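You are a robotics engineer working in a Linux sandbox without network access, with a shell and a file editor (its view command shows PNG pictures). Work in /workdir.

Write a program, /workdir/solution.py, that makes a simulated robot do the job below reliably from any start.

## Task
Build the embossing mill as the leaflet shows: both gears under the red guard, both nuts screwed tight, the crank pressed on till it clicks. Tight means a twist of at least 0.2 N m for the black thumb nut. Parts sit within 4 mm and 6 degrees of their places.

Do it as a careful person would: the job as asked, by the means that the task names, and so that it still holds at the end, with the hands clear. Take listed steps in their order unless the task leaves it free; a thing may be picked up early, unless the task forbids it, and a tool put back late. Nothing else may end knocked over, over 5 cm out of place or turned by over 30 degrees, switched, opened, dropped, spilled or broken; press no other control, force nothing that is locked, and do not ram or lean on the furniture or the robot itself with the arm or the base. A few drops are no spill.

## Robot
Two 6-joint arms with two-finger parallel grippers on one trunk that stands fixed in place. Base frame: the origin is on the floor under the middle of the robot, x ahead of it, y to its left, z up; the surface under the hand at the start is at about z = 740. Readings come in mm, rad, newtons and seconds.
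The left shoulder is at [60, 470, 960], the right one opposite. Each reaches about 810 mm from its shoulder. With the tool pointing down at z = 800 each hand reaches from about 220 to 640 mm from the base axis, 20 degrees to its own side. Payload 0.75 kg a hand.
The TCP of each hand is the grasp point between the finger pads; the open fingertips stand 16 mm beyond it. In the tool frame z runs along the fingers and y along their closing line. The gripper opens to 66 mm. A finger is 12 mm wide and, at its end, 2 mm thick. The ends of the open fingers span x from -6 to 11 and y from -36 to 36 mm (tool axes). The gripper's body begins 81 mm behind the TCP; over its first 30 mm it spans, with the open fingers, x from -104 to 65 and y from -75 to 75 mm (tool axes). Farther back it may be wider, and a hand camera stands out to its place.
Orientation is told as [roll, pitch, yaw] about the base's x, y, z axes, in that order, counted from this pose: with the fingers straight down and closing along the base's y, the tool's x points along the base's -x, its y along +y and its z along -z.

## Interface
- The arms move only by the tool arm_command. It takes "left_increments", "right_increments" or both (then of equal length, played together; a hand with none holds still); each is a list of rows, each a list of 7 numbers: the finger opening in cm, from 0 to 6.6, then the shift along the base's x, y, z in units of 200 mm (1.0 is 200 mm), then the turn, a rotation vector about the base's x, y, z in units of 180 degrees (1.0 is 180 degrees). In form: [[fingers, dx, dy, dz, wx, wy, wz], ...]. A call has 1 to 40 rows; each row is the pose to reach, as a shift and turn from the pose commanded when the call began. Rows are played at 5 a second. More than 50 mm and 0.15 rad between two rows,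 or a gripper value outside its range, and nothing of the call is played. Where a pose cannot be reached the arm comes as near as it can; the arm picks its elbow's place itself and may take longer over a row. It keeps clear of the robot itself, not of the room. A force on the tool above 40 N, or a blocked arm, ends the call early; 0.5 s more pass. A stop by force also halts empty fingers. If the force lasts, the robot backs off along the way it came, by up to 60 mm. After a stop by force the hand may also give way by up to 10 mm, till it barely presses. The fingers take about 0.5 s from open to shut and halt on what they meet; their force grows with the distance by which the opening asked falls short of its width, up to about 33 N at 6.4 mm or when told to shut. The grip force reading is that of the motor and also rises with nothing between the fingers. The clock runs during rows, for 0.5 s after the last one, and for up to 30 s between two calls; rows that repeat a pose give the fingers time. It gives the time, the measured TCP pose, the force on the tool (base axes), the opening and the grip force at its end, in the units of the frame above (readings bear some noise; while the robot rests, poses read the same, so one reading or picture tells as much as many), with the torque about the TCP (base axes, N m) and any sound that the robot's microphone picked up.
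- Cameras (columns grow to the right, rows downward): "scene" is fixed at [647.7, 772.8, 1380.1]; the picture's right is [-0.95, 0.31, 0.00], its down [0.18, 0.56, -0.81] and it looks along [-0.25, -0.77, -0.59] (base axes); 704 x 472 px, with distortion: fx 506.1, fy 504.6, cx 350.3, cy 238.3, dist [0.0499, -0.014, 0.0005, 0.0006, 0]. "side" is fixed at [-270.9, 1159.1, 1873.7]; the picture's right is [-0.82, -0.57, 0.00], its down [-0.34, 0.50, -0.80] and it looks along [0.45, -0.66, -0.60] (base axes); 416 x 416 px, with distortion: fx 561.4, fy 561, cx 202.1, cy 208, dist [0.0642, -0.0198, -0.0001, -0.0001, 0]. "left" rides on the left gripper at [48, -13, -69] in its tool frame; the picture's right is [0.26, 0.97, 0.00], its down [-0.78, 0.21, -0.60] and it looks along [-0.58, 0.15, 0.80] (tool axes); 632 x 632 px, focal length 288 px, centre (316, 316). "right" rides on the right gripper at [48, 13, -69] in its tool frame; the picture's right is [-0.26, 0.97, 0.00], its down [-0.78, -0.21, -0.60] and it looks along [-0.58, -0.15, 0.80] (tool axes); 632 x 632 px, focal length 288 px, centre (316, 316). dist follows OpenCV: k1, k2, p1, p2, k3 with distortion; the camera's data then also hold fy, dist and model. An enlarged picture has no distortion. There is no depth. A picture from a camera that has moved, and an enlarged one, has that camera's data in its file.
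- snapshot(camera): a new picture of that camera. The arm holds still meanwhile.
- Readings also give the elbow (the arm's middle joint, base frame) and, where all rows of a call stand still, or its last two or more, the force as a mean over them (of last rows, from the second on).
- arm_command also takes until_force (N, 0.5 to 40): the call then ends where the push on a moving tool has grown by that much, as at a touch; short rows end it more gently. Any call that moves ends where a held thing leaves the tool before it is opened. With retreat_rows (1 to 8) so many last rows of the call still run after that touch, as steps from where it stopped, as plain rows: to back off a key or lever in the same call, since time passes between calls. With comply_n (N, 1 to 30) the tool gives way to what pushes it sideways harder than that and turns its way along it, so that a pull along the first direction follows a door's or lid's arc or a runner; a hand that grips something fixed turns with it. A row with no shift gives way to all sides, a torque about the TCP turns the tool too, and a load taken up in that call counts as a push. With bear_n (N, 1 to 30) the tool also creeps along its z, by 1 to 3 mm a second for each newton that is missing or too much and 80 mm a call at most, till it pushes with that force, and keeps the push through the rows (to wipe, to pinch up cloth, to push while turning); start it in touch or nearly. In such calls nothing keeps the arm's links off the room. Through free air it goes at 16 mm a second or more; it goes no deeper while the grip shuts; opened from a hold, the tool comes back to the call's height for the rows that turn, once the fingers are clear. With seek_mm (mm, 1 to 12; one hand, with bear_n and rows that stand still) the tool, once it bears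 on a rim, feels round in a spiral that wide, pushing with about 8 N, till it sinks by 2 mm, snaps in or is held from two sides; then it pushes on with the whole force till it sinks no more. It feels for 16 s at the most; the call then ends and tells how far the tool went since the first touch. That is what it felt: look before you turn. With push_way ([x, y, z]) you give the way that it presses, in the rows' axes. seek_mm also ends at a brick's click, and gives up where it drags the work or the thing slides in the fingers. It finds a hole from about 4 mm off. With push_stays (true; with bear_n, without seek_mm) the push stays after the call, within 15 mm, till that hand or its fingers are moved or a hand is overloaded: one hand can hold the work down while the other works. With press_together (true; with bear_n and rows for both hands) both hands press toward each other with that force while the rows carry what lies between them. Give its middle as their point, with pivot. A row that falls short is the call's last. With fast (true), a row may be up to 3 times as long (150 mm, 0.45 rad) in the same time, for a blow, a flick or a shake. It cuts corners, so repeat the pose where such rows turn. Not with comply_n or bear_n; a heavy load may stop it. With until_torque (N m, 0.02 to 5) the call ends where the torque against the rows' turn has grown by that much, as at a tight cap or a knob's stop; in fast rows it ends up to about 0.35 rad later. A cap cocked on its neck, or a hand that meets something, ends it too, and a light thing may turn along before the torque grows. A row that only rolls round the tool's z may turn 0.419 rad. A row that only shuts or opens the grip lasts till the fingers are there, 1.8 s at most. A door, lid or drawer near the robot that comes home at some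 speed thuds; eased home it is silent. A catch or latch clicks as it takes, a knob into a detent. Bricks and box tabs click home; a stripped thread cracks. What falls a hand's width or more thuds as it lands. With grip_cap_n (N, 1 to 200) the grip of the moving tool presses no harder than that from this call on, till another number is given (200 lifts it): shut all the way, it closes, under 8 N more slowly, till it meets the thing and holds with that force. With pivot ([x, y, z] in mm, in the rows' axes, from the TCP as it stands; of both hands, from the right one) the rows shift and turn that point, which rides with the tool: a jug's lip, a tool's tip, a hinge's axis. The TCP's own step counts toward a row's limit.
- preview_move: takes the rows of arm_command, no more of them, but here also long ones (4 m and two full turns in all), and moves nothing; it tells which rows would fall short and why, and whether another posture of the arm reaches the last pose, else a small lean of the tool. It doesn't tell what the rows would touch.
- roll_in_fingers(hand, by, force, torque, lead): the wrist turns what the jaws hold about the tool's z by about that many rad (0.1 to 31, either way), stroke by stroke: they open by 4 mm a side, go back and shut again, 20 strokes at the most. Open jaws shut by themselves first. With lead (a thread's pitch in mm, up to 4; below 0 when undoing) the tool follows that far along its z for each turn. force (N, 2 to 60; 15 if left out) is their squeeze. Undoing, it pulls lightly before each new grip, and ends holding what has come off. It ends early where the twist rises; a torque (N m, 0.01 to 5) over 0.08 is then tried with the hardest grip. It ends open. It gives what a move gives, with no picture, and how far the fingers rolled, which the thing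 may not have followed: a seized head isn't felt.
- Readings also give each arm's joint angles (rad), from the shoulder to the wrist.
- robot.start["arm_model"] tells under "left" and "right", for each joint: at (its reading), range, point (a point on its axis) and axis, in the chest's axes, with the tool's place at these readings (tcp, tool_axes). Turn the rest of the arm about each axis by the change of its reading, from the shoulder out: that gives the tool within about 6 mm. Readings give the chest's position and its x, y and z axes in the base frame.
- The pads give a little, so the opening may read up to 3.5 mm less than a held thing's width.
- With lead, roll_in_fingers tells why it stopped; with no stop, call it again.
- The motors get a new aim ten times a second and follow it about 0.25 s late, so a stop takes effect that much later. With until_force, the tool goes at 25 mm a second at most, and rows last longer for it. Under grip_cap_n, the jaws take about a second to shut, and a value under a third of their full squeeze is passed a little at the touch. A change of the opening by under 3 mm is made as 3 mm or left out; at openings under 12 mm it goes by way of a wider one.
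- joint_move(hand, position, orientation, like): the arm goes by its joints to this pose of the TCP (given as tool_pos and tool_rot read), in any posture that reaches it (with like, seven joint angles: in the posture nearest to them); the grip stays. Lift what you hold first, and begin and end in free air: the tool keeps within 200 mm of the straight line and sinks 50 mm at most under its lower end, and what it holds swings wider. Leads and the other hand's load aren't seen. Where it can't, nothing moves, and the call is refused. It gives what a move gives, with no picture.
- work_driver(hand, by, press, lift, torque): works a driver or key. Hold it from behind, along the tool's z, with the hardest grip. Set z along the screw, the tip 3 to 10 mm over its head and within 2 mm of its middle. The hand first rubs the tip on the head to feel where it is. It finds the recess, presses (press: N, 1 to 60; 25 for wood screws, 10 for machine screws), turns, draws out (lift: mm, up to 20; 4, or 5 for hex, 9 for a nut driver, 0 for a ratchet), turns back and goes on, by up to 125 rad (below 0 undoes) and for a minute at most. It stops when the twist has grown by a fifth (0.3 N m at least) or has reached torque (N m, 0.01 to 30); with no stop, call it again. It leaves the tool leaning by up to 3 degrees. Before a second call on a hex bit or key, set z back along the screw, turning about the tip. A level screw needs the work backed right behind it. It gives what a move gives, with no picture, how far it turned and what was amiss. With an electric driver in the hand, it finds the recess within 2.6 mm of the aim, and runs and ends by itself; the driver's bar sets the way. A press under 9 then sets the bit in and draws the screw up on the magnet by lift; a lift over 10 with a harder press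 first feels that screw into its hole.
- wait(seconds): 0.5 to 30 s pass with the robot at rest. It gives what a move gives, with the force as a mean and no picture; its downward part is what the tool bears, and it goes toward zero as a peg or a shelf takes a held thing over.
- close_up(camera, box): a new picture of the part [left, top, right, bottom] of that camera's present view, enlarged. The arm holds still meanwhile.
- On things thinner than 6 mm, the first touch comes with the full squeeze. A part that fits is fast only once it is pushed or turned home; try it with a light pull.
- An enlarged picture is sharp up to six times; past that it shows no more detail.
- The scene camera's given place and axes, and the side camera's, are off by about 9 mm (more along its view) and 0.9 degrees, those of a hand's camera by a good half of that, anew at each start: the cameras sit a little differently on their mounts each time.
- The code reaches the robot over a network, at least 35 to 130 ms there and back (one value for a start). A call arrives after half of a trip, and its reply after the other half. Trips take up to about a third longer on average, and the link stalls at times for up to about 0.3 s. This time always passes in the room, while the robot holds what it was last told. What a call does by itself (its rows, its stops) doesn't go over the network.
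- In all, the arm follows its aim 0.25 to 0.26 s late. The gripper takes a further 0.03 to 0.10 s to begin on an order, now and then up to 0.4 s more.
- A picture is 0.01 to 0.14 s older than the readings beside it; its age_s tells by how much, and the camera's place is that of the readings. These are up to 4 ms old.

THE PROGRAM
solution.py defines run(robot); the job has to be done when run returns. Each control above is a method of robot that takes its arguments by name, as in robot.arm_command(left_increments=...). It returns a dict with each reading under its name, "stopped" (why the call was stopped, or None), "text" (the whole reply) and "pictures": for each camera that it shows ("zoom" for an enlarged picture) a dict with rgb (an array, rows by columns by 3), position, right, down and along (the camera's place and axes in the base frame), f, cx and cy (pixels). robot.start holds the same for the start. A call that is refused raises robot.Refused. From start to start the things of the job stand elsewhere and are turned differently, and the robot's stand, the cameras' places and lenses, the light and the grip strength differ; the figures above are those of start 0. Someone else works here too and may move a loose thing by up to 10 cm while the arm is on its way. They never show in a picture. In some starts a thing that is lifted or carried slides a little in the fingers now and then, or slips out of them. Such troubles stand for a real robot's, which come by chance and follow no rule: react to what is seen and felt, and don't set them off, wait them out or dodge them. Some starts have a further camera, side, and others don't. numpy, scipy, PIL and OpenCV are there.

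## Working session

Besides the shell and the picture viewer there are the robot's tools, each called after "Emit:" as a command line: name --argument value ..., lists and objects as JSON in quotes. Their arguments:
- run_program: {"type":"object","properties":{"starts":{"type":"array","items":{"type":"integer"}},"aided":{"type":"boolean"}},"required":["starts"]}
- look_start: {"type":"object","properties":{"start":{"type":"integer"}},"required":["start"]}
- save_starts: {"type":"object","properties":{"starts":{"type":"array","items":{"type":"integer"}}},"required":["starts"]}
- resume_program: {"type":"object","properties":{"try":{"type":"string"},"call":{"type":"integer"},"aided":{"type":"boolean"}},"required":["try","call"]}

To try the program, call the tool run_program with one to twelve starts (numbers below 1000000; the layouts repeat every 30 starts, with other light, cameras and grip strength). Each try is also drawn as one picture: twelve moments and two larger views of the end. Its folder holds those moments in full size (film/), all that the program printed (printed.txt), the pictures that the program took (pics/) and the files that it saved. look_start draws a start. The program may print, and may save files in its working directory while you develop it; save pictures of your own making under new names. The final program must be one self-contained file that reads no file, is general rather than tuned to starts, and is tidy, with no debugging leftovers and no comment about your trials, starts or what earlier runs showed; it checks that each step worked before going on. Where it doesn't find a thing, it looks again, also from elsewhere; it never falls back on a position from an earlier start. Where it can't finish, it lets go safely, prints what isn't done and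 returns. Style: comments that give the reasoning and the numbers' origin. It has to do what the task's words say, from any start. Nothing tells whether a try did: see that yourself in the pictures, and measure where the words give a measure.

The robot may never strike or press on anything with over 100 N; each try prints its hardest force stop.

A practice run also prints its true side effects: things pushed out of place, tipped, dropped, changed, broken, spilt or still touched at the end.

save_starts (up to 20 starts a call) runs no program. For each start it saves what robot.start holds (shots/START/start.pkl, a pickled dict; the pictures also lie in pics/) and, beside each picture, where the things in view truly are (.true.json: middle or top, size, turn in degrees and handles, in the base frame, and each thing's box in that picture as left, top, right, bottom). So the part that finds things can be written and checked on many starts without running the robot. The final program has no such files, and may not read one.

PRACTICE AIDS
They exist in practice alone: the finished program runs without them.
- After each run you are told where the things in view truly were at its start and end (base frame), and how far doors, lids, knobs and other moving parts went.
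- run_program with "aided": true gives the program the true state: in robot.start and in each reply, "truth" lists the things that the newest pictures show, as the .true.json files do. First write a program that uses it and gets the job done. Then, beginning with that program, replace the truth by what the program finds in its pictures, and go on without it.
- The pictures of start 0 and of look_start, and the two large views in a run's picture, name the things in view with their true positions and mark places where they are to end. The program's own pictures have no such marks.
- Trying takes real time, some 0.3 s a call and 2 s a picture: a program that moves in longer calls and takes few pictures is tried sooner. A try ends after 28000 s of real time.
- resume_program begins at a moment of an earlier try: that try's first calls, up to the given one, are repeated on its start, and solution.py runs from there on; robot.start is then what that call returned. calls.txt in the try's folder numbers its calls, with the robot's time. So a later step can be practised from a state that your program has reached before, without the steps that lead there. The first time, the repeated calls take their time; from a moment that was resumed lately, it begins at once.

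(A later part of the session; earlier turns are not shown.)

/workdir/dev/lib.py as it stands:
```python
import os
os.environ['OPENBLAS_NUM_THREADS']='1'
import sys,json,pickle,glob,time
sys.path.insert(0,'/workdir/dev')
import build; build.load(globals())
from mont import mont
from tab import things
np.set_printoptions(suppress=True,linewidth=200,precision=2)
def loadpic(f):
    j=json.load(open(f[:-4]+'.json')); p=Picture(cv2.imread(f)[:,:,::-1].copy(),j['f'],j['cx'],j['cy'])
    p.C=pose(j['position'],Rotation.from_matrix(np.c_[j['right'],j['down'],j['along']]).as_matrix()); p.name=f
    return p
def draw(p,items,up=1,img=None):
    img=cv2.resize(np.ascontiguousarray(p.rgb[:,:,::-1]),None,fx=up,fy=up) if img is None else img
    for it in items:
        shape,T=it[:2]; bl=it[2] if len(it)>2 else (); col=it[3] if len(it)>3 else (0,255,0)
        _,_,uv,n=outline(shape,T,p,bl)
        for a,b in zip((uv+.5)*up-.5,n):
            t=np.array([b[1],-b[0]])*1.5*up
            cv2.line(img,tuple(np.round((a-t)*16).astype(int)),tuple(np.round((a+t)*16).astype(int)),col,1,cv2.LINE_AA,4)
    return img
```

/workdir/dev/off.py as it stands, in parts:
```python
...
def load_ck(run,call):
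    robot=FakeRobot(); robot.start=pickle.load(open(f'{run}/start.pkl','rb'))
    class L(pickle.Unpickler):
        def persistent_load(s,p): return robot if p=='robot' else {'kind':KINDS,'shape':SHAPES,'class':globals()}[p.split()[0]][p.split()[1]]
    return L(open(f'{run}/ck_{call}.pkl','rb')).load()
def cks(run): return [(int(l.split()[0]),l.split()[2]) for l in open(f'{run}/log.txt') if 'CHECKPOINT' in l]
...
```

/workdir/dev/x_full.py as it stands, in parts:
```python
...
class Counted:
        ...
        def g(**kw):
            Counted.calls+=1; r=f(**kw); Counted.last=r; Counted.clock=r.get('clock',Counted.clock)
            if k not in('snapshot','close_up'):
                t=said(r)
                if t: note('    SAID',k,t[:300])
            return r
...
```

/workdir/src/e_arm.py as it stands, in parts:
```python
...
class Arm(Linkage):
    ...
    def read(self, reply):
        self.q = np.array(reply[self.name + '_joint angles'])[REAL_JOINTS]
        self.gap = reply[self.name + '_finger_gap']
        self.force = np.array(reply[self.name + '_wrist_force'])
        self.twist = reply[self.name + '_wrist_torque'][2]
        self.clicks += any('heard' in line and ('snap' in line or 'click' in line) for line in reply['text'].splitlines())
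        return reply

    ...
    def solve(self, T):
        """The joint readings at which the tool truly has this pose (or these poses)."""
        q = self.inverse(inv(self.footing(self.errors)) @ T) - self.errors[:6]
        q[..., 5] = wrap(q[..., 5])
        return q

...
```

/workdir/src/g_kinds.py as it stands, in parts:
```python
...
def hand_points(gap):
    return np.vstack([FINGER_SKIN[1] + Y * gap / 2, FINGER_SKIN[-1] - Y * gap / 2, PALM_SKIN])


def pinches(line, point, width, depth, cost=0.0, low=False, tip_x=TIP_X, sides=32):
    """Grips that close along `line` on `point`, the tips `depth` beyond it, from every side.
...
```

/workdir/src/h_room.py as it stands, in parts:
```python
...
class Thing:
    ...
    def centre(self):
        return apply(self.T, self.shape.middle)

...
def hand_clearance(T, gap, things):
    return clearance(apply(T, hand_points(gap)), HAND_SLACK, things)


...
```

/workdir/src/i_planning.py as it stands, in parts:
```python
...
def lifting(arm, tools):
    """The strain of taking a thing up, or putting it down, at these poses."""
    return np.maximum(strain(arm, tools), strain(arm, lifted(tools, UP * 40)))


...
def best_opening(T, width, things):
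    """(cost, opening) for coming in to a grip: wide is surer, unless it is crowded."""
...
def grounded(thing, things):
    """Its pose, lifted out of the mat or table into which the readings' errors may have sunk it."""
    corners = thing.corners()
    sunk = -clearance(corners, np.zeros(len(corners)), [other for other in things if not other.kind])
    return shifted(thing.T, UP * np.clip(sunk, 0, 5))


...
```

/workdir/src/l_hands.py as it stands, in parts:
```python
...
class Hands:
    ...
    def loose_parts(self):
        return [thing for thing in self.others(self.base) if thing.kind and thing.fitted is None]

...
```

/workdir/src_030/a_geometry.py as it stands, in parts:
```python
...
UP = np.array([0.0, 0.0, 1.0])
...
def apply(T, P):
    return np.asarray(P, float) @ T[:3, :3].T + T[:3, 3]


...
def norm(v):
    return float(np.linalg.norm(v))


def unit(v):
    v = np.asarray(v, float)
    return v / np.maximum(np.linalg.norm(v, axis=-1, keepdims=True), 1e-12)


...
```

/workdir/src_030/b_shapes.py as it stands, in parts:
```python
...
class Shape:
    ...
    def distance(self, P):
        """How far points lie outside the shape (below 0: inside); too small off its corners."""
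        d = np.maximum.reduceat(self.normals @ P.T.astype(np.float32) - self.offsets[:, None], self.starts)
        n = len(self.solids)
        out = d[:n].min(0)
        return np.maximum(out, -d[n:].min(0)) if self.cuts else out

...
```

```bash
cd /workdir && cat dev/off.py && cat src/h_room.py && ls runs/034_start169/ck* runs/034_start154/ck* runs/034_start161/ck*
```

```text
# offline access to a run: checkpoints and views
exec(open('/workdir/dev/lib.py').read())
def note(*a,**k): pass
class FakeRobot:
    Refused=RuntimeError
def load_ck(run,call):
    robot=FakeRobot(); robot.start=pickle.load(open(f'{run}/start.pkl','rb'))
    class L(pickle.Unpickler):
        def persistent_load(s,p): return robot if p=='robot' else {'kind':KINDS,'shape':SHAPES,'class':globals()}[p.split()[0]][p.split()[1]]
    return L(open(f'{run}/ck_{call}.pkl','rb')).load()
def cks(run): return [(int(l.split()[0]),l.split()[2]) for l in open(f'{run}/log.txt') if 'CHECKPOINT' in l]
_V={}
def views(run):
    if run not in _V:
        V=[json.loads(l) for l in open(f'{run}/views.txt')]
        files=sorted(glob.glob(f'{run}/pics/*.json'),key=lambda f:int(os.path.basename(f).split('_')[0]))
        files=[f for f in files if not os.path.basename(f).startswith('000')]; V=V[len(V)-len(files):]; out={}
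        for v,f in zip(V,files): v['file']=f[:-5]+'.png'; out[v['c']]=v
        _V[run]=out
    return _V[run]
def load_view(run,job,call):
    v=views(run)[call]; arm=job.arms[v['arm']=='right']; w=View.__new__(View)
    Picture.__init__(w,cv2.imread(v['file'])[:,:,::-1].copy(),v['f'],v['centre'][0]+.5,v['centre'][1]+.5)
    arm.errors=np.array(v['errors']); arm.mount=np.array(v['mount']); w.arm,w.gap,w.q=arm,v['gap'],np.array(v['q']); arm.q=w.q; arm.gap=w.gap
    return w
# ----------------------------------------------------------------------------------------
# The room: where things are, and how the hands keep clear of them.
# ----------------------------------------------------------------------------------------

STAND_X, STAND_Z = 175.0, 845.0     # the robot's own stand juts out over the table this far
BACK_X, WALL_Y = 820.0, -600.0      # beyond these stand the leaflet's top and the walls
SHELF = (390.0, 535.0, 1125.0)      # the near upper corner of the shelf unit left of the table
MAT_Z, HOLDER_Z = TABLE_Z + 8, TABLE_Z + 22
STAND = Shape([box((40, STAND_X), (-250, 250), (TABLE_Z, STAND_Z))], (), 100.0)
FAR = 20.0                          # clearances above this are all the same to us


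class Thing:
    """A part or a fixture; `cov` is how well its pose is known."""

    def __init__(self, shape, T, kind=None, cov=None):
        self.shape, self.T, self.kind, self.cov = shape, T, kind, cov
        self.fitted = None          # its pose in the mill's frame, once it is in the mill
        self.origin = T             # where it was last picked up
        self.lost = False           # it was not seen where it should be
        self.failed = []            # the hand's turns in grips of it that came to nothing

    def centre(self):
        return apply(self.T, self.shape.middle)

    def corners(self):
        return apply(self.T, self.shape.corners)


def furniture_clearance(P):
    x, y, z = P[..., 0], P[..., 1], P[..., 2]
    return np.minimum.reduce([z - TABLE_Z, BACK_X - x, y - WALL_Y, np.maximum(x - STAND_X, z - STAND_Z),
                              np.maximum.reduce([SHELF[0] - x, SHELF[1] - y, z - SHELF[2]])])


def clearance(points, slack, things):
    """The least room between these points (less each one's slack) and the things or furniture."""
    least = min((furniture_clearance(points) - slack).min(), FAR)
    low, high = points.min(0) - FAR, points.max(0) + FAR
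    for thing in things:
        centre, shape = thing.centre(), thing.shape
        if norm(centre - centre.clip(low, high)) < shape.radius:
            P = apply(inv(thing.T), points)
            near = (np.maximum(shape.low - P, P - shape.high).max(1) < least + slack)
            if near.any():
                least = min(least, (shape.distance(P[near]) - slack[near]).min())
    return float(least)


def hand_clearance(T, gap, things):
    return clearance(apply(T, hand_points(gap)), HAND_SLACK, things)


def arm_clearance(arm, q, things):
    """Of the hand, the forearm (35 mm thick each way) and what the hand holds."""
    T = arm.tool(q)
    elbow, wrist = arm.frames(q)[2][2:4]
    points = [apply(T, hand_points(arm.gap)), np.linspace(elbow, wrist, 12)]
    if arm.held:
        points.append(apply(T @ arm.hold, arm.held.shape.skin))
    slack = np.r_[HAND_SLACK, [35.0] * 12, np.zeros(len(points[-1]) if arm.held else 0)]
    return clearance(np.vstack(points), slack, [thing for thing in things if thing is not arm.held])


def raised(q, angle):
    """The shoulder lifts the hand, and the wrist keeps it level as far as its range goes."""
    return q + np.array([0, -angle, 0, 0, min(angle * np.cos(q[3]), max(2.05 - q[4], 0)), 0])


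def route(arm, goal, things):
    """Joint readings to go through on the way to `goal`: the lowest way that keeps clear."""
    ends = [arm_clearance(arm, q, things) for q in (arm.q, goal)]
    ways = []
    for first, last in ((0, 0), (0.1, 0.1), (0.2, 0.2), (0.35, 0.35), (0.5, 0.5)):
        top = max(arm.tool(raised(q, a))[2, 3] for q, a in ((arm.q, first), (goal, last)))
        # Both ends go up to the same height, about 450 mm for each radian of the shoulder.
        stops = [raised(q, max(a, (top - arm.tool(q)[2, 3]) / 450 * (a > 0))) for q, a in ((arm.q, first), (goal, last))]
        stops = [arm.q, goal] if first == 0 else [arm.q, *stops, goal]
        short = 0.0
        for a, b in zip(stops, stops[1:]):
            for t in np.linspace(0, 1, int(4 * arm.row_size(a, b)) + 2)[1:]:
                q = a + (b - a) * t
                near = [end + 12 * arm.row_size(q, e) - 1 for end, e in zip(ends, (arm.q, goal))]
                short = max(short, min(FAR - 2, *near) - arm_clearance(arm, q, things))
        if short <= 0:
            return stops[1:]
        ways.append((short, stops[1:]))
    short, stops = min(ways, key=lambda way: way[0])
    note('   NARROW', short, ends)
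    if short > FAR - 4:
        raise Setback('there is no clear way')
    return stops


CELL, CORNER, CELLS = 2.0, np.array([100.0, -650.0]), (400, 650)     # a grid over the table
GROUND_POINTS = np.insert(np.indices(CELLS).transpose(1, 2, 0) * CELL + CORNER, 2, MAT_Z, 2)


def ground_mask(groups):
    """The cells within the outline of any of these groups of points, seen from above."""
    mask = np.zeros(CELLS, np.uint8)
    for points in groups:
        cells = ((points[:, 1::-1] - CORNER[::-1]) / CELL).round().astype(np.int32)
        cv2.fillConvexPoly(mask, cv2.convexHull(cells), 1)
    return mask > 0


def at_cells(grid, points):
    cells = ((points[..., :2] - CORNER) / CELL).round().astype(int).clip(0, np.array(CELLS) - 1)
    return grid[cells[..., 0], cells[..., 1]]


class Ground:
    """How far each point of the table is from the nearest of these things."""

    def __init__(self, things):
        free = ~ground_mask(thing.corners() for thing in things)
        self.distances = cv2.distanceTransform(free.astype(np.uint8), cv2.DIST_L2, 5) * CELL

    def room(self, points):
        return at_cells(self.distances, points)
runs/034_start154/ck_244.pkl
runs/034_start154/ck_90.pkl
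runs/034_start161/ck_261.pkl
runs/034_start161/ck_77.pkl
runs/034_start169/ck_139.pkl
runs/034_start169/ck_365.pkl
runs/034_start169/ck_376.pkl
runs/034_start169/ck_395.pkl
```

```bash
cd /workdir && cat > dev/tb1.py <<'EOF'
exec(open('/workdir/dev/off.py').read())
np.set_printoptions(suppress=True,linewidth=200,precision=1)
for run,ck in (('runs/034_start162',92),('runs/034_start169',139),('runs/034_start154',90)):
    job=load_ck(run,ck); arm=job.arms[0]
    t=max([p for p in job.loose_parts() if p.kind.name=='table'],key=lambda p:norm(p.centre()[:2]-arm.shoulder[:2]))
    others=job.others(t); T=grounded(t,others)
    rad=unit(np.r_[t.centre()[:2]-arm.shoulder[:2],0])
    print(run,t.centre(),'D',norm(t.centre()[:2]-arm.shoulder[:2]),'stem dir',T[:3,2],'off radial',np.degrees(np.arctan2(np.cross(rad,T[:3,2])[2],rad@T[:3,2])),'errors',arm.errors[:6]*1000,arm.errors[6:9])
    for z in (42,35,28,20,12):
      for line,w in ((Y,13.5),(X,23.3)):
        for depth in (3,0):
            gs=pinches(line,UP*z,w,depth,sides=64)
            gs=[g for g in gs if t.shape.distance(apply(g[0],hand_points(w+4))).min()>0.8]
            tools=T@np.array([g[0] for g in gs]); c=lifting(arm,tools)
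            ok=np.flatnonzero(c<np.inf)
            if len(ok):
                r=[(c[k]+best_opening(tools[k],w,others)[0],c[k],np.degrees(np.arccos(-tools[k][2,2])),hand_clearance(tools[k],w+7,others),arm.solve(tools[k])[1]*100,arm.solve(tools[k])[2]*100) for k in ok]
                print(z,w,depth,len(ok),np.array(min(r,key=lambda x:(x[0],x[1]))))
EOF
python3 dev/tb1.py
```

```text
runs/034_start162 [771.5 282.7 749.6] D 735.7372682449336 stem dir [0.9 0.2 0.3] off radial 23.973210784557004 errors [ -3.9  -1.8   0.2  24.9 -16.8  -0.1] [-1.2  2.8  0. ]
runs/034_start169 [721.  182.3 755. ] D 720.8651578481132 stem dir [0.9 0.2 0.3] off radial 36.011609696079 errors [ -2.7  -2.8   0.6 -21.1  -0.9 -41.6] [1.2 0.4 0.9]
runs/034_start154 [728.2 294.  754.9] D 691.0167472291874 stem dir [0.9 0.2 0.3] off radial 26.068863796927094 errors [  9.   -3.5   8.  -44.4   0.8  15.4] [-4.5  0.4  1. ]
42 13.5 3 7 [  2.    2.   46.3   6.7 114.6  82.3]
42 13.5 0 7 [  2.1   1.8  46.3   8.8 113.3  84.4]
35 13.5 3 7 [  2.3   2.3  40.7   8.6 116.1  75. ]
35 13.5 0 8 [  2.    2.   40.7  10.5 114.7  77.1]
28 13.5 3 9 [  2.7   1.7  40.7   5.6 113.5  81.2]
28 13.5 0 9 [  1.8   1.5  40.7   6.6 112.1  83.1]
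20 13.5 3 8 [  2.3   2.2  35.1   3.8 115.7  73. ]
20 13.5 0 9 [  2.2   1.9  35.1   3.9 114.4  74.9]
12 13.5 3 10 [  5.    3.2  29.4   1.1 120.   61.4]
12 13.5 0 10 [  2.8   1.3  35.1   1.4 111.3  82. ]
```

```bash
cd /workdir && sed -n 1,112p src/b_shapes.py; sed -n 1,16p src/a_geometry.py; grep -n "^def " src/a_geometry.py
```

```text
# ----------------------------------------------------------------------------------------
# Shapes. A thing is a union of convex solids less some convex cuts. The same shape gives the
# edges that are looked for in pictures, hides what lies behind it, and keeps the hands away.
# ----------------------------------------------------------------------------------------

class Solid:
    """The convex body between two matching polygons."""

    def __init__(self, first, second, edges=True):
        self.corners = np.vstack([first, second]).astype(float)
        self.edges = edges
        a, b = np.split(self.corners, 2)
        a2, b2 = np.roll(a, -1, 0), np.roll(b, -1, 0)
        normals = unit(np.vstack([np.cross(b2 - a, b - a2), np.cross(a, a2).sum(0), np.cross(b, b2).sum(0)]))
        middles = np.vstack([(a + a2 + b + b2) / 4, a.mean(0), b.mean(0)])
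        self.normals = normals * np.sign(((middles - self.corners.mean(0)) * normals).sum(1))[:, None]
        self.offsets = (self.corners @ self.normals.T).max(0)

    def edge_list(self):
        """(corner, corner, face, face) for each edge."""
        k = len(self.corners) // 2
        for i in range(k):
            j = (i + 1) % k
            yield from ((i, j, i, k), (k + i, k + j, i, k + 1), (j, k + j, i, j))


def prism(outline, axis, low, high, edges=True):
    """The outline, given in the two other axes in rising order, drawn out along `axis`."""
    outline = np.asarray(outline, float)
    return Solid(np.insert(outline, axis, low, 1), np.insert(outline, axis, high, 1), edges)


def box(x, y, z, edges=True):
    return prism([(x[0], y[0]), (x[1], y[0]), (x[1], y[1]), (x[0], y[1])], 2, *z, edges)


def circle(r, centre=(0, 0), sides=24, first=0.0, last=None):
    if last is None:
        a = np.arange(sides) * 2 * np.pi / sides
    else:
        a = np.linspace(first, last, sides + 1)
    return np.c_[np.cos(a), np.sin(a)] * r + centre


def cone(r_low, r_high, axis, low, high, centre=(0, 0), sides=24):
    return Solid(np.insert(circle(r_low, centre, sides), axis, low, 1),
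                 np.insert(circle(r_high, centre, sides), axis, high, 1))


def rounded(x, y, r):
    corners = ((x[1] - r, y[1] - r), (x[0] + r, y[1] - r), (x[0] + r, y[0] + r), (x[1] - r, y[0] + r))
    return np.vstack([circle(r, c, 4, i * np.pi / 2, (i + 1) * np.pi / 2) for i, c in enumerate(corners)])


class Shape:
    def __init__(self, solids, cuts=(), step=2.5):
        self.solids, self.cuts, self.step = list(solids), list(cuts), step
        bodies = self.solids + self.cuts
        self.normals = np.vstack([s.normals for s in bodies]).astype(np.float32)
        self.offsets = np.concatenate([s.offsets for s in bodies]).astype(np.float32)
        self.starts = np.cumsum([0] + [len(s.offsets) for s in bodies])[:-1]
        self.corners = np.vstack([s.corners for s in self.solids])
        self.low, self.high = self.corners.min(0), self.corners.max(0)
        self.middle = (self.low + self.high) / 2
        self.radius = np.linalg.norm(self.corners - self.middle, axis=1).max()
        self._sample_edges(bodies, step)
        self._sample_skin()

    def distance(self, P):
        """How far points lie outside the shape (below 0: inside); too small off its corners."""
        d = np.maximum.reduceat(self.normals @ P.T.astype(np.float32) - self.offsets[:, None], self.starts)
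        n = len(self.solids)
        out = d[:n].min(0)
        return np.maximum(out, -d[n:].min(0)) if self.cuts else out

    def hides(self, P, eye, grow=0.0):
        """Which of the points cannot be seen from `eye` for this shape, made `grow` thicker."""
        if len(P) > 10000:      # in lots, to spare memory
            return np.concatenate([self.hides(lot, eye, grow) for lot in np.array_split(P, len(P) // 5000)])
        at = self.normals @ P.T.astype(np.float32) - self.offsets[:, None] - np.float32(grow)
        rate = self.normals @ (eye - P).T.astype(np.float32)
        rate[rate == 0] = 1e-9
        t = -at / rate
        enter = np.maximum.reduceat(np.where(rate < 0, t, 0), self.starts).clip(0, None)
        leave = np.minimum.reduceat(np.where(rate > 0, t, 1), self.starts).clip(None, 1)
        n = len(self.solids)
        hit = enter[:n] < leave[:n]
        for c in range(n, len(self.starts)):
            hit &= ~((enter[c] <= enter[:n] + 1e-3) & (leave[c] >= leave[:n] - 1e-3))
        return hit.any(0)

    def _sample_edges(self, bodies, step):
        ends, share, faces = [], [], []
        first = 0
        for body in bodies:
            owed = 0.5
            for i, j, f, g in body.edge_list() if body.edges else ():
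                length = norm(body.corners[i] - body.corners[j]) / step
                n = int(length + owed) if length < 1 else round(length)
                owed = (length + owed) % 1 if length < 1 else owed
                for k in range(n):
                    ends.append((first + i, first + j))
                    share.append((k + 0.5) / n)
                    faces.append((body.normals[f], body.normals[g]))
            first += len(body.corners)
        ends, share = np.array(ends, int).reshape(-1, 2), np.array(share)[:, None]
        faces = np.array(faces).reshape(-1, 2, 3)
        corners = np.vstack([s.corners for s in bodies])
        a, b = corners[ends[:, 0]], corners[ends[:, 1]]
        P, along = a + (b - a) * share, unit(b - a)
        # A small ring round each sample tells a real edge from a seam between two solids.
        angle = (np.arange(16) + 0.37) * np.pi / 8
import itertools
import os

os.environ.setdefault('OPENBLAS_NUM_THREADS', '1')      # the matrices are small; more threads only wait

import cv2
import numpy as np
from scipy.spatial.transform import Rotation

cv2.setNumThreads(1)

# ----------------------------------------------------------------------------------------
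# Poses. All lengths are mm, all angles rad. A pose is a 4 x 4 matrix; a small change of a
# pose is six numbers (shift, then turn about the pose's own origin) in the outer frame's axes.
# ----------------------------------------------------------------------------------------

22:def rot_x(a):
27:def rot_y(a):
32:def rot_z(a):
37:def rot_exp(w):
41:def rot_log(R):
45:def pose(p=(0, 0, 0), R=None):
53:def inv(T):
57:def apply(T, P):
61:def apply_each(poses, point):
65:def nudge(T, d):
69:def shifted(T, d):
73:def change(A, B):
78:def norm(v):
82:def unit(v):
87:def skew(v):
91:def wrap(a):
95:def spread(mm, deg):
100:def carry(arm):
107:def turned(R):
```

```bash
cd /workdir && for s in 153 154 156 169; do echo "== $s"; grep -E "PLAN|settle|gap |held" runs/034_start$s/log.txt | cut -c1-150 | head -22; done; echo; grep -E -B12 -A2 "gap " runs/032_start126/log.txt | grep -E "PLAN|settle|gap |held|SETB" | tail -24 | cut -c1-150; sed -n 112,135p src/b_shapes.py
```

```text
== 153
97 PLAN guard 2.82 left SHOVE [669.1  81.3 747.0] [558.0  89.8 749.8] 
102 settle [1.3 1.5 2.1] [-0.0 -0.2  0.4] [ 1.6  5.1 -3.8  4.4  4.5 -7.3]  
118 PLAN guard 5.52 left False [578.2  24.4 748.3] [328.9 244.3 749.4] 
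125 settle [-0.7  0.5 -1.2] [-0.1 -0.1 -0.1] [ 0.6  0.5 -6.0 -5.9  2.3 10.0]  
126 gap 49.2 50.0 
128 held 0.78 10 [-2.0  0.2  0.9] [ 0.9 -0.1  0.9] 49.2 #13
131 held 0.81 0 [-0.2 -0.0 -0.1] [-0.0  0.2 -0.2] 49.2 #14
136 PLAN table 2.97 left False [684.0 270.6 771.0] [400.0 450.0 740.0] 
142 settle [-0.7 -0.8 -1.2] [-0.1  0.1 -0.2] [-0.4 -0.7 -3.1 -7.2  3.2  7.9]  
143 gap 57.1 58.0 
145 held 0.59 10 [ 0.3 -1.1 -1.1] [ 1.4  0.2 -0.3] 57.1 #19
147 held 0.63 0 [ 0.1  0.2 -0.2] [-0.3  0.2 -0.1] 57.1 #20
== 154
90 PLAN table 2.13 left False [577.5 240.8 771.2] [290.0 200.0 740.0] 
95 settle [ 1.0  0.8 -1.1] [ 0.1  0.1 -0.1] [ 1.9 -5.1  6.1  0.3 -2.7  3.2]  
96 gap 57.1 58.0 
98 held 0.57 10 [ 0.8 -0.8 -0.8] [1.1 0.4 0.5] 57.1 #10
100 held 0.66 0 [-0.1  0.8  0.2] [-1.0 -0.2 -0.2] 57.1 #11
105 PLAN table 5.13 left False [728.2 294.0 754.9] [316.3 339.1 751.1] 
111 settle [ 0.5 -0.7  0.5] [-0.1 -0.1 -0.3] [ 0.3  0.5  0.2 -3.0  3.9  5.6]  
112 gap 13.2 13.5 
114 held 0.65 10 [-1.3  0.3 -1.2] [-0.5  0.1 -0.1] 13.2 #16
116 held 0.64 0 [ 0.2 -0.6 -0.3] [-0.3 -0.6  0.1] 13.2 #17
121 PLAN guard 14.93 left SHOVE [682.9 221.6 753.0] [748.4 194.6 753.5] 
126 settle [1.3 0.5 1.6] [-0.1 -0.4 -0.1] [  1.9   1.0  -0.2  16.6   0.1 -13.7]  
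131 PLAN guard 14.94 left SHOVE [683.0 221.9 752.9] [748.5 194.9 753.5] 
136 settle [-0.1 -0.8  1.3] [ 0.2 -0.1 -0.0] [-2.1  1.9  0.6 -3.8 -3.0  6.1]  
141 PLAN guard 10.34 left SHOVE [679.2 220.3 752.8] [687.1 263.3 753.5] 
146 settle [0.1 0.2 1.9] [-0.2 -0.1  0.0] [ 1.0  4.4 -3.2 -8.6  2.0  7.7]  
161 PLAN guard 17.61 left SHOVE [683.3 222.7 753.3] [696.4 262.2 753.5] 
166 settle [-0.6 -0.0  1.1] [-0.2  0.0 -0.0] [  0.7   4.1  -4.7 -11.9   1.7   9.6]  
181 PLAN guard 4.78 left SHOVE [710.9 263.2 748.8] [679.5 307.7 749.4] 
186 settle [ 0.0 -0.8 -0.7] [-0.3  0.0  0.1] [-0.5 -2.0  0.8 -5.7  2.9  0.3]  
201 PLAN guard 1.43 left SHOVE [714.3 372.0 749.4] [683.8 416.1 749.5] 
206 settle [-0.8 -0.3  0.4] [-0.1 -0.0  0.1] [-0.7  3.9 -6.8  0.0  3.5 -1.9]  
== 156
104 PLAN table 4.71 left False [719.3 278.6 755.4] [326.3 430.9 751.1] 
111 settle [ 0.3  1.0 -1.1] [-0.1  0.0  0.4] [ 1.0 -1.3 -1.4  0.0  4.5 -4.3]  
112 gap 7.2 7.2 
114 held 0.61 10 [-0.3  0.3 -1.1] [ 0.1 -1.2 -0.8] 7.2 #10
117 held 0.74 0 [-0.5 -0.3 -0.2] [-0.3  1.5  0.5] 7.2 #11
122 NOPLAN spacer 2 
129 settle [-0.4 -0.9  0.3] [-0.1 -0.3 -0.0] [-2.0  3.9 -7.7  1.4  8.9 -2.3]  
130 gap 49.0 50.0 
132 held 0.92 0 [ 0.9 -0.7 -0.1] [ 0.2 -0.2 -1.0] 49.0 #17
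134 held 0.95 0 [0.1 0.0 0.0] [-0.0  0.1 -0.0] 49.0 #18
139 PLAN spacer 6.33 [635.1 121.8 747.0] 
144 settle [-2.3  0.9 -1.1] [0.1 0.4 0.1] [-0.9  3.9 -9.2 -2.2 -1.6 -0.8]  
145 settle [-0.7 -0.7 -3.5] [-0.0  0.2 -0.1] [-0.9 -7.1  2.8 -3.2  2.4  1.2]  
146 gap 30.1 31.0 
148 held 0.78 10 [-1.7  0.0  0.9] [0.3 5.3 0.0] 30.1 #22
151 held 0.72 0 [-0.1  0.0  0.0] [ 0.0 -0.0 -0.0] 30.1 #23
== 169
139 PLAN table 5.67 left False [649.6  91.8 774.2] [460.0 450.0 740.0] 
144 settle [ 0.8  1.7 -4.9] [ 0.1  0.0 -0.0] [ 2.8 -6.2 -3.9 -1.0  8.8  4.0]  
145 settle [ 1.0 -1.5  2.2] [-0.2 -0.2  0.1] [-1.2 -4.2 14.1  1.0 -5.2 -3.0]  
146 gap 57.4 58.0 
148 held 0.59 10 [-1.6 -0.4  0.4] [ 0.1 -0.0 -0.8] 57.4 #11
151 held 0.61 0 [ 0.1  0.2 -0.2] [-0.3  0.1 -0.3] 57.4 #12
181 PLAN nut 4.21 left False [680.6 256.0 750.9] [330.0 380.0 752.7] 
186 settle [-0.4  1.6 -0.8] [0.1 0.2 0.1] [ 2.1  0.4 -2.5 -1.8 -1.3  2.6]  
187 gap 24.5 25.6 
189 held 0.68 10 [-2.9 -0.0  1.5] [ 1.2 -1.1 -2.9] 24.5 #16
191 held 0.6 0 [ 0.1  0.1 -0.1] [ 0.0  0.1 -0.2] 24.5 #17
376 PLAN spacer 4.93 [569.4  34.5 756.1] 
384 settle [-0.4  0.9 -1.1] [ 0.0  0.1 -0.2] [-1.8 -5.3  8.0  0.3 -5.2 -4.6]  
385 gap 28.8 30.0 
387 held 0.61 10 [ 0.2 -0.2 -0.6] [-0.6 -0.5  0.4] 28.8 #22
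390 held 0.71 0 [-0.1  0.1 -0.0] [0.6 0.0 0.1] 28.8 #23

343 gap 0.0 7.2 
343 SETBACK the fingers did not close on it  @one>bring>pick>close_on
346 PLAN table 8.78 left False [715.8 274.5 760.3] [340.0 161.5 751.1] 
351 settle [ 0.2  1.5 -7.1] [0.2 0.4 0.0] [  1.6 -18.2  15.7   5.0  -4.2  -2.8]  
352 settle [-0.7  1.8 -6.0] [ 0.5  0.5 -0.2] [  1.6 -15.2  15.7  10.0 -11.2  -3.8]  
353 gap 0.0 7.2 
353 SETBACK the fingers did not close on it  @one>bring>pick>close_on
356 PLAN table 11.07 left False [719.4 265.4 763.0] [290.0 338.5 751.1] 
434 PLAN guard 2.43 left False [620.0 201.2 795.2] [290.0 240.0 740.0] 
439 settle [0.9 0.3 3.7] [-0.1 -0.4  0.1] [ 0.6  6.8 -1.8  1.9  2.1 -1.7]  
440 settle [0.4 0.4 0.0] [-0.0 -0.1  0.1] [ 0.6 -0.2  0.2  0.9  1.1 -1.7]  
441 gap 49.1 50.0 
443 held 0.93 3 [-2.2 -0.4  0.3] [ 0.3 -0.0 -0.1] 49.1 #83
455 settle [-0.0  0.7  0.3] [-0.1 -0.1  0.2] [ 0.6  3.5 -7.2  3.4  6.2 -5.6]  
459 PLAN table 8.51 left False [722.2 268.8 751.1] [283.7 339.1 751.1] 
464 settle [-0.0 -0.2 -1.2] [ 0.0 -0.4  0.3] [ -2.3   1.1  -9.0  15.0  13.2 -17.9]  
465 gap 43.4 44.0 
467 held 0.6 10 [-1.7 -0.1  1.6] [-1.4 -1.3  0.1] 43.4 #90
469 held 0.66 0 [ 0.0  0.2 -0.4] [ 0.7  0.3 -0.2] 43.4 #91
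474 PLAN spacer 7.17 [635.4 121.3 745.1] 
479 settle [-1.8  1.3 -1.6] [ 0.1  0.3 -0.1] [ 0.8  2.8 -9.5 -3.7  2.6  3.7]  
480 settle [-0.5  0.0 -1.9] [-0.0  0.4  0.0] [  0.8  -4.2   4.5 -12.7  -4.4  10.7]  
481 gap 30.1 31.0 
483 held 0.67 10 [2.3 0.2 0.2] [-0.8  0.1  0.2] 30.1 #95
        angle = (np.arange(16) + 0.37) * np.pi / 8
        ring = (faces[:, 0, None] * np.cos(angle)[:, None]
                + np.cross(along, faces[:, 0])[:, None] * np.sin(angle)[:, None])
        free = np.array([self.distance(P + 0.3 * ring[:, k]) > 0 for k in range(16)]).T
        count = free.sum(1)
        smooth = (faces[:, 0] * faces[:, 1]).sum(1) > np.cos(32 * DEG)
        keep = np.where(smooth, count >= 8, (count >= 2) & (count <= 14) & (abs(count - 8) >= 2))
        self.points, self.along, self.faces = P[keep], along[keep], faces[keep]
        self.smooth, self.outward = smooth[keep], unit((ring * free[..., None]).sum(1))[keep]

    def _sample_skin(self):
        """Points on the surface, about 5 mm apart, for tests of clearance."""
        P = [self.corners]
        for body in self.solids:
            a, b = np.split(body.corners, 2)
            k = len(a)
            for i in range(k):
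                j = (i + 1) % k
                quads = [(a[i], a[j], b[i], b[j])] + [(e[i], e[j], e.mean(0), e.mean(0)) for e in (a, b)]
                for p, q, r, s in quads:
                    u = np.linspace(0, 1, int(max(norm(q - p), norm(s - r)) / 4) + 2)[:, None, None]
                    v = np.linspace(0, 1, int(max(norm(r - p), norm(s - q)) / 4) + 2)[None, :, None]
                    P.append(((p + (q - p) * u) * (1 - v) + (r + (s - r) * u) * v).reshape(-1, 3))
        P = np.vstack(P)
```

```bash
cd /workdir && awk '$1>=318 && $1<=356' runs/032_start126/log.txt | cut -c1-170; sed -n 135,140p src/b_shapes.py; sed -n 55,64p src/l_hands.py; awk '$1>=338 && $1<=353' runs/032_start126/calls.txt | cut -c1-200 | head -20
```

```text
318 base 0.75 499 #66
320 settle [1.4 2.7 2.1] [ 0.4 -0.3  0.2] [-0.9  0.3  7.1 -1.4  1.4  3.9]  
321 settle [ 1.1 -0.3  0.6] [0.1 0.1 0.0] [ 3.1  0.3  2.1 -3.4 -1.6  5.9]  
322 gap 48.5 47.8 
323   pulled [ 3.9 -2.5  0.6] [  3.7  -8.1 -15.4] 48.5 [325.7 -89.1 218.9]  
324 base 0.63 416 #67
324     crept [0.9 0.6 0.2] 
325   pulled [ 1.1 -0.8  0.3] [ -3.1 -19.4 -12.7] 48.6 [305.4 -50.3 233.4]  
326 base 0.63 418 #68
326     crept [0.5 0.3 0.2] 
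327   pulled [-6.0  3.2  0.5] [13.7  0.6 -8.8] 48.6 [287.3 -10.6 247.2]  
328 base 0.64 417 #69
328     crept [-0.1 -1.0  0.2] 
329     SAID arm_command stopped in row 10 (right hand): the force on the tool passed its limit at 40 N (the readings are from after the stop); the commanded pose is now 
329   pulled [-13.2  12.2  -0.0] [ 5.9 14.7  2.4] 48.5 [275.6  25.6 258.3] stopped in row 10 (right hand): the force on the tool passed its limit at 40 N (the readings ar
330 base 0.63 417 #70
334 base 0.75 469 #71
334 PLACE [286.9  10.7 256.6] 67.11 
334 CHECKPOINT dragged 500.6 cpu 139 MB 227 
334 CHECKPOINT fguard 500.6 cpu 139 MB 227 
334 PLAN table 8.16 left False [715.4 275.4 757.2] [290.0 338.5 751.1] 
337 travel [ 3.2  1.3 17.9] [ 2.0 30.9 -5.4  0.9  6.0  7.5]  
338 see table 0.62 259 [-1.5  0.4  0.6] [0.7 0.5 0.1] [688.4 263.1 748.3] #72
340 see table 0.68 151 [ 1.4 -0.4  2.7] [-0.5  0.1 -1.9] [689.8 262.6 751.0] #73
341 settle [ 4.2 -1.3 11.0] [-0.1 -1.4 -0.1] [-1.4 13.0  4.8  0.1  5.9  3.2]  
342 settle [ 2.6 -0.8  7.1] [ 0.0 -0.8  0.1] [-1.4  8.0  4.8  4.1  1.9 -3.8]  
343 gap 0.0 7.2 
343 SETBACK the fingers did not close on it  @one>bring>pick>close_on
346 PLAN table 8.78 left False [715.8 274.5 760.3] [340.0 161.5 751.1] 
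347 travel [ 2.8 -5.1  9.3] [-8.1  8.8 10.1  2.7  2.2 -2.8]  
348 see table 0.6 263 [ 1.0 -4.5  1.6] [-0.8 -1.3 -9.6] [690.8 258.2 752.6] #74
350 see table 0.55 240 [ 1.1 -0.0  0.7] [-0.5 -0.1 -0.6] [692.0 258.1 753.3] #75
351 settle [ 0.2  1.5 -7.1] [0.2 0.4 0.0] [  1.6 -18.2  15.7   5.0  -4.2  -2.8]  
352 settle [-0.7  1.8 -6.0] [ 0.5  0.5 -0.2] [  1.6 -15.2  15.7  10.0 -11.2  -3.8]  
353 gap 0.0 7.2 
353 SETBACK the fingers did not close on it  @one>bring>pick>close_on
356 PLAN table 11.07 left False [719.4 265.4 763.0] [290.0 338.5 751.1] 
        P = np.vstack(P)
        P = P[np.sort(np.unique(np.floor(P / 5 + 0.13), axis=0, return_index=True)[1])]
        self.skin = P[np.abs(self.distance(P)) < 0.3]

    def visible_edges(self, eye):
        """Indices of the edge samples that show from `eye` (in the shape's own frame)."""
        goal = arm.solve(T)
        if np.isnan(goal).any():
            raise Setback('it is out of reach')
        stopped = arm.swing(route(arm, goal, self.things), fast=not arm.held)
        note('travel', change(arm.tool(), T)[:3], (arm.q - goal) * 1000, stopped or '')
        if stopped or abs(arm.q - goal).max() > 0.1:
            raise Setback('the arm was stopped on its way')
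        arm.retrim(goal)

    # --- looking ---
338 508.7 s close_up
339 510.8 s arm_command
340 510.8 s close_up
341 512.5 s arm_command
342 513.9 s arm_command
343 515.0 s arm_command
344 515.8 s joint_move
345 517.0 s arm_command
346 518.3 s arm_command
347 523.7 s arm_command
348 523.7 s close_up
349 526.1 s arm_command
350 526.1 s close_up
351 528.0 s arm_command
352 529.4 s arm_command
353 530.5 s arm_command
```

```bash
cd /workdir && awk '$1<=337' runs/032_start126/log.txt | grep -E "travel|settle|pull |SAID|SETB" | tail -42 | cut -c1-150; python3 - <<'EOF'
exec(open('/workdir/dev/off.py').read())
for c,n in cks('runs/032_start126'):
    j=load_ck('runs/032_start126',c); print(c,n,[ (a.trim*1000).round(1) for a in j.arms])
EOF
```

```text
206 pull right [-44.0   0.0] [-9.7 -2.6] 22 22 13.4 22.5 
209 travel [2.0 1.1 8.8] [ 2.5 17.3 -5.3 -3.5 11.4  4.0]  
212 settle [3.2 1.9 9.2] [ 0.6 -0.7  0.2] [ 1.7 12.8  4.3 -1.8  0.4  5.6]  
213 settle [1.8 0.1 5.4] [ 0.2 -0.6  0.4] [ 1.7 10.8 -4.7  2.2  5.4  7.6]  
215     SAID arm_command stopped in row 3 (right hand): the force on the tool passed its limit at 40 N (the readings are from after the stop); the com
220 pull left [44.0  0.0] [-9.7 -2.6] 20 20 47.8 33.75 
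223 travel [ 3.9 -3.9  7.2] [ -1.2  -3.7  30.1   8.6 -14.6  -8.6]  
226 settle [-0.9 -1.0 -1.7] [-0.1  0.1 -0.1] [-1.3 -3.9  0.8 -5.9  1.5  4.0]  
239 pull left [-44.0   0.0] [-5.0  8.7] 22 22 47.8 22.5 
240 travel [1.3 2.2 7.7] [  4.4  22.8 -19.3  -1.8   6.9   4.5]  
243 settle [-0.6  2.1 -6.8] [ 0.5  0.5 -0.2] [ 2.2 -8.3 -3.7 -5.3  1.5  6.8]  
244 settle [-0.8 -2.1 -0.0] [-0.2 -0.0 -0.4] [-1.8 -3.3  6.3 -3.3  1.5  5.8]  
246     SAID arm_command stopped in row 3 (left hand): the force on the tool passed its limit at 40 N (the readings are from after the stop); the comm
251 pull left [-44.0   0.0] [-5.0  8.7] 22 22 47.8 22.5 
252 travel [ -4.6   7.5 -22.8] [ -0.3 -10.3 -48.7  -1.1  17.4  -6.3]  
255 settle [ -4.1   7.2 -20.3] [1.5 1.0 0.1] [  0.4 -11.2 -40.2   0.8  18.6  -7.7]  
256 settle [ -2.6   5.1 -11.2] [1.1 0.8 0.3] [  0.4  -7.2 -19.2  -0.2   1.6  -5.7]  
258     SAID arm_command stopped in row 3 (left hand): the force on the tool passed its limit at 40 N (the readings are from after the stop); the comm
263 pull left [-44.0   0.0] [-5.0  8.7] 22 22 47.8 22.5 
264 travel [ -2.0   2.7 -10.0] [ -1.1  -9.7 -11.7   0.3   0.9  -6.6]  
267 settle [ 0.7 -1.5 -7.3] [0.6 0.4 0.0] [ -0.0 -33.2  44.2  -5.5 -23.1   8.4]  
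268 settle [-0.3  0.1 -7.2] [ 0.8  0.6 -0.0] [ -0.0 -26.2  31.2  -5.5 -21.1   8.4]  
270     SAID arm_command stopped in row 4 (left hand): the force on the tool passed its limit at 40 N (the readings are from after the stop); the comm
275 pull left [-44.0   0.0] [-5.0  8.7] 22 22 47.8 22.5 
276 travel [-1.9  3.4 -7.9] [ -1.7   0.9 -26.8   6.7  12.1 -12.7]  
279 settle [ 0.1  3.1 -7.2] [0.6 0.2 0.1] [ 1.8 -7.6 -8.0  3.0  3.9 -1.2]  
280 settle [-0.2 -1.5  1.2] [-0.4  0.0  0.0] [-0.2  1.4  1.0 -4.0  3.9 -1.2]  
282     SAID arm_command stopped in row 3 (left hand): the force on the tool passed its limit at 40 N (the readings are from after the stop); the comm
287 pull left [-44.0   0.0] [-5.0  8.7] 22 22 47.8 22.5 
288 travel [-1.1  0.7  3.0] [-0.2  9.1 -6.8 -3.2 -1.1  0.5]  
291 settle [ 0.0 -2.3 -0.4] [-0.3 -0.2 -0.4] [-1.4 -5.1  8.0 -0.8  3.7  4.2]  
293     SAID arm_command stopped in row 3 (left hand): the force on the tool passed its limit at 40 N (the readings are from after the stop); the comm
298 pull right [44.0  0.0] [-2.6 -9.7] 13 13 47.8 0.0 
301 travel [-0.4  3.3  3.7] [-4.9 -0.6 13.7  1.9 -6.0 -3.9]  
304 settle [1.6 0.6 5.7] [ 0.4 -0.1  0.1] [ 2.7  9.7  2.5 -2.2 -5.4  4.9]  
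305 settle [ 0.2 -0.7 -0.8] [-0.1  0.0  0.1] [ 0.7 -1.3 -0.5  0.8 -0.4  1.9]  
316 pull right [-44.0   0.0] [-5.0  8.7] 21 21 47.8 11.25 
317 travel [-1.9  2.5 -0.3] [-8.0  1.6 -5.1  5.8 10.8 -7.4]  
320 settle [1.4 2.7 2.1] [ 0.4 -0.3  0.2] [-0.9  0.3  7.1 -1.4  1.4  3.9]  
321 settle [ 1.1 -0.3  0.6] [0.1 0.1 0.0] [ 3.1  0.3  2.1 -3.4 -1.6  5.9]  
329     SAID arm_command stopped in row 10 (right hand): the force on the tool passed its limit at 40 N (the readings are from after the stop); the co
337 travel [ 3.2  1.3 17.9] [ 2.0 30.9 -5.4  0.9  6.0  7.5]  
88 surveyed [array([ 1.2, -1.7,  7.5, -0.2, -4.5, -0.6]), array([-2.6,  2.2,  0. , -0.8,  0.4, -3.8])]
334 dragged [array([ -0.1, -21.4,  -8.6,  -3.5,   0.3,  -3.1]), array([-4.3, -2.8,  1.7,  1.3,  0.5, -3.8])]
334 fguard [array([ -0.1, -21.4,  -8.6,  -3.5,   0.3,  -3.1]), array([-4.3, -2.8,  1.7,  1.3,  0.5, -3.8])]
474 ftable [array([ 3.2, -3. ,  0.2,  0.9,  1.6, -0.1]), array([-0.7, -2.9,  3.1, -0.5, -0.1, -2.7])]
474 fbronze [array([ 3.2, -3. ,  0.2,  0.9,  1.6, -0.1]), array([-0.7, -2.9,  3.1, -0.5, -0.1, -2.7])]
490 fspacer [array([ 1.3, -0.3, -0.6, -6.8, -1.2,  8.7]), array([-0.7, -2.9,  3.1, -0.5, -0.1, -2.7])]
490 fwhite [array([ 1.3, -0.3, -0.6, -6.8, -1.2,  8.7]), array([-0.7, -2.9,  3.1, -0.5, -0.1, -2.7])]
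490 fnut [array([ 1.3, -0.3, -0.6, -6.8, -1.2,  8.7]), array([-0.7, -2.9,  3.1, -0.5, -0.1, -2.7])]
```

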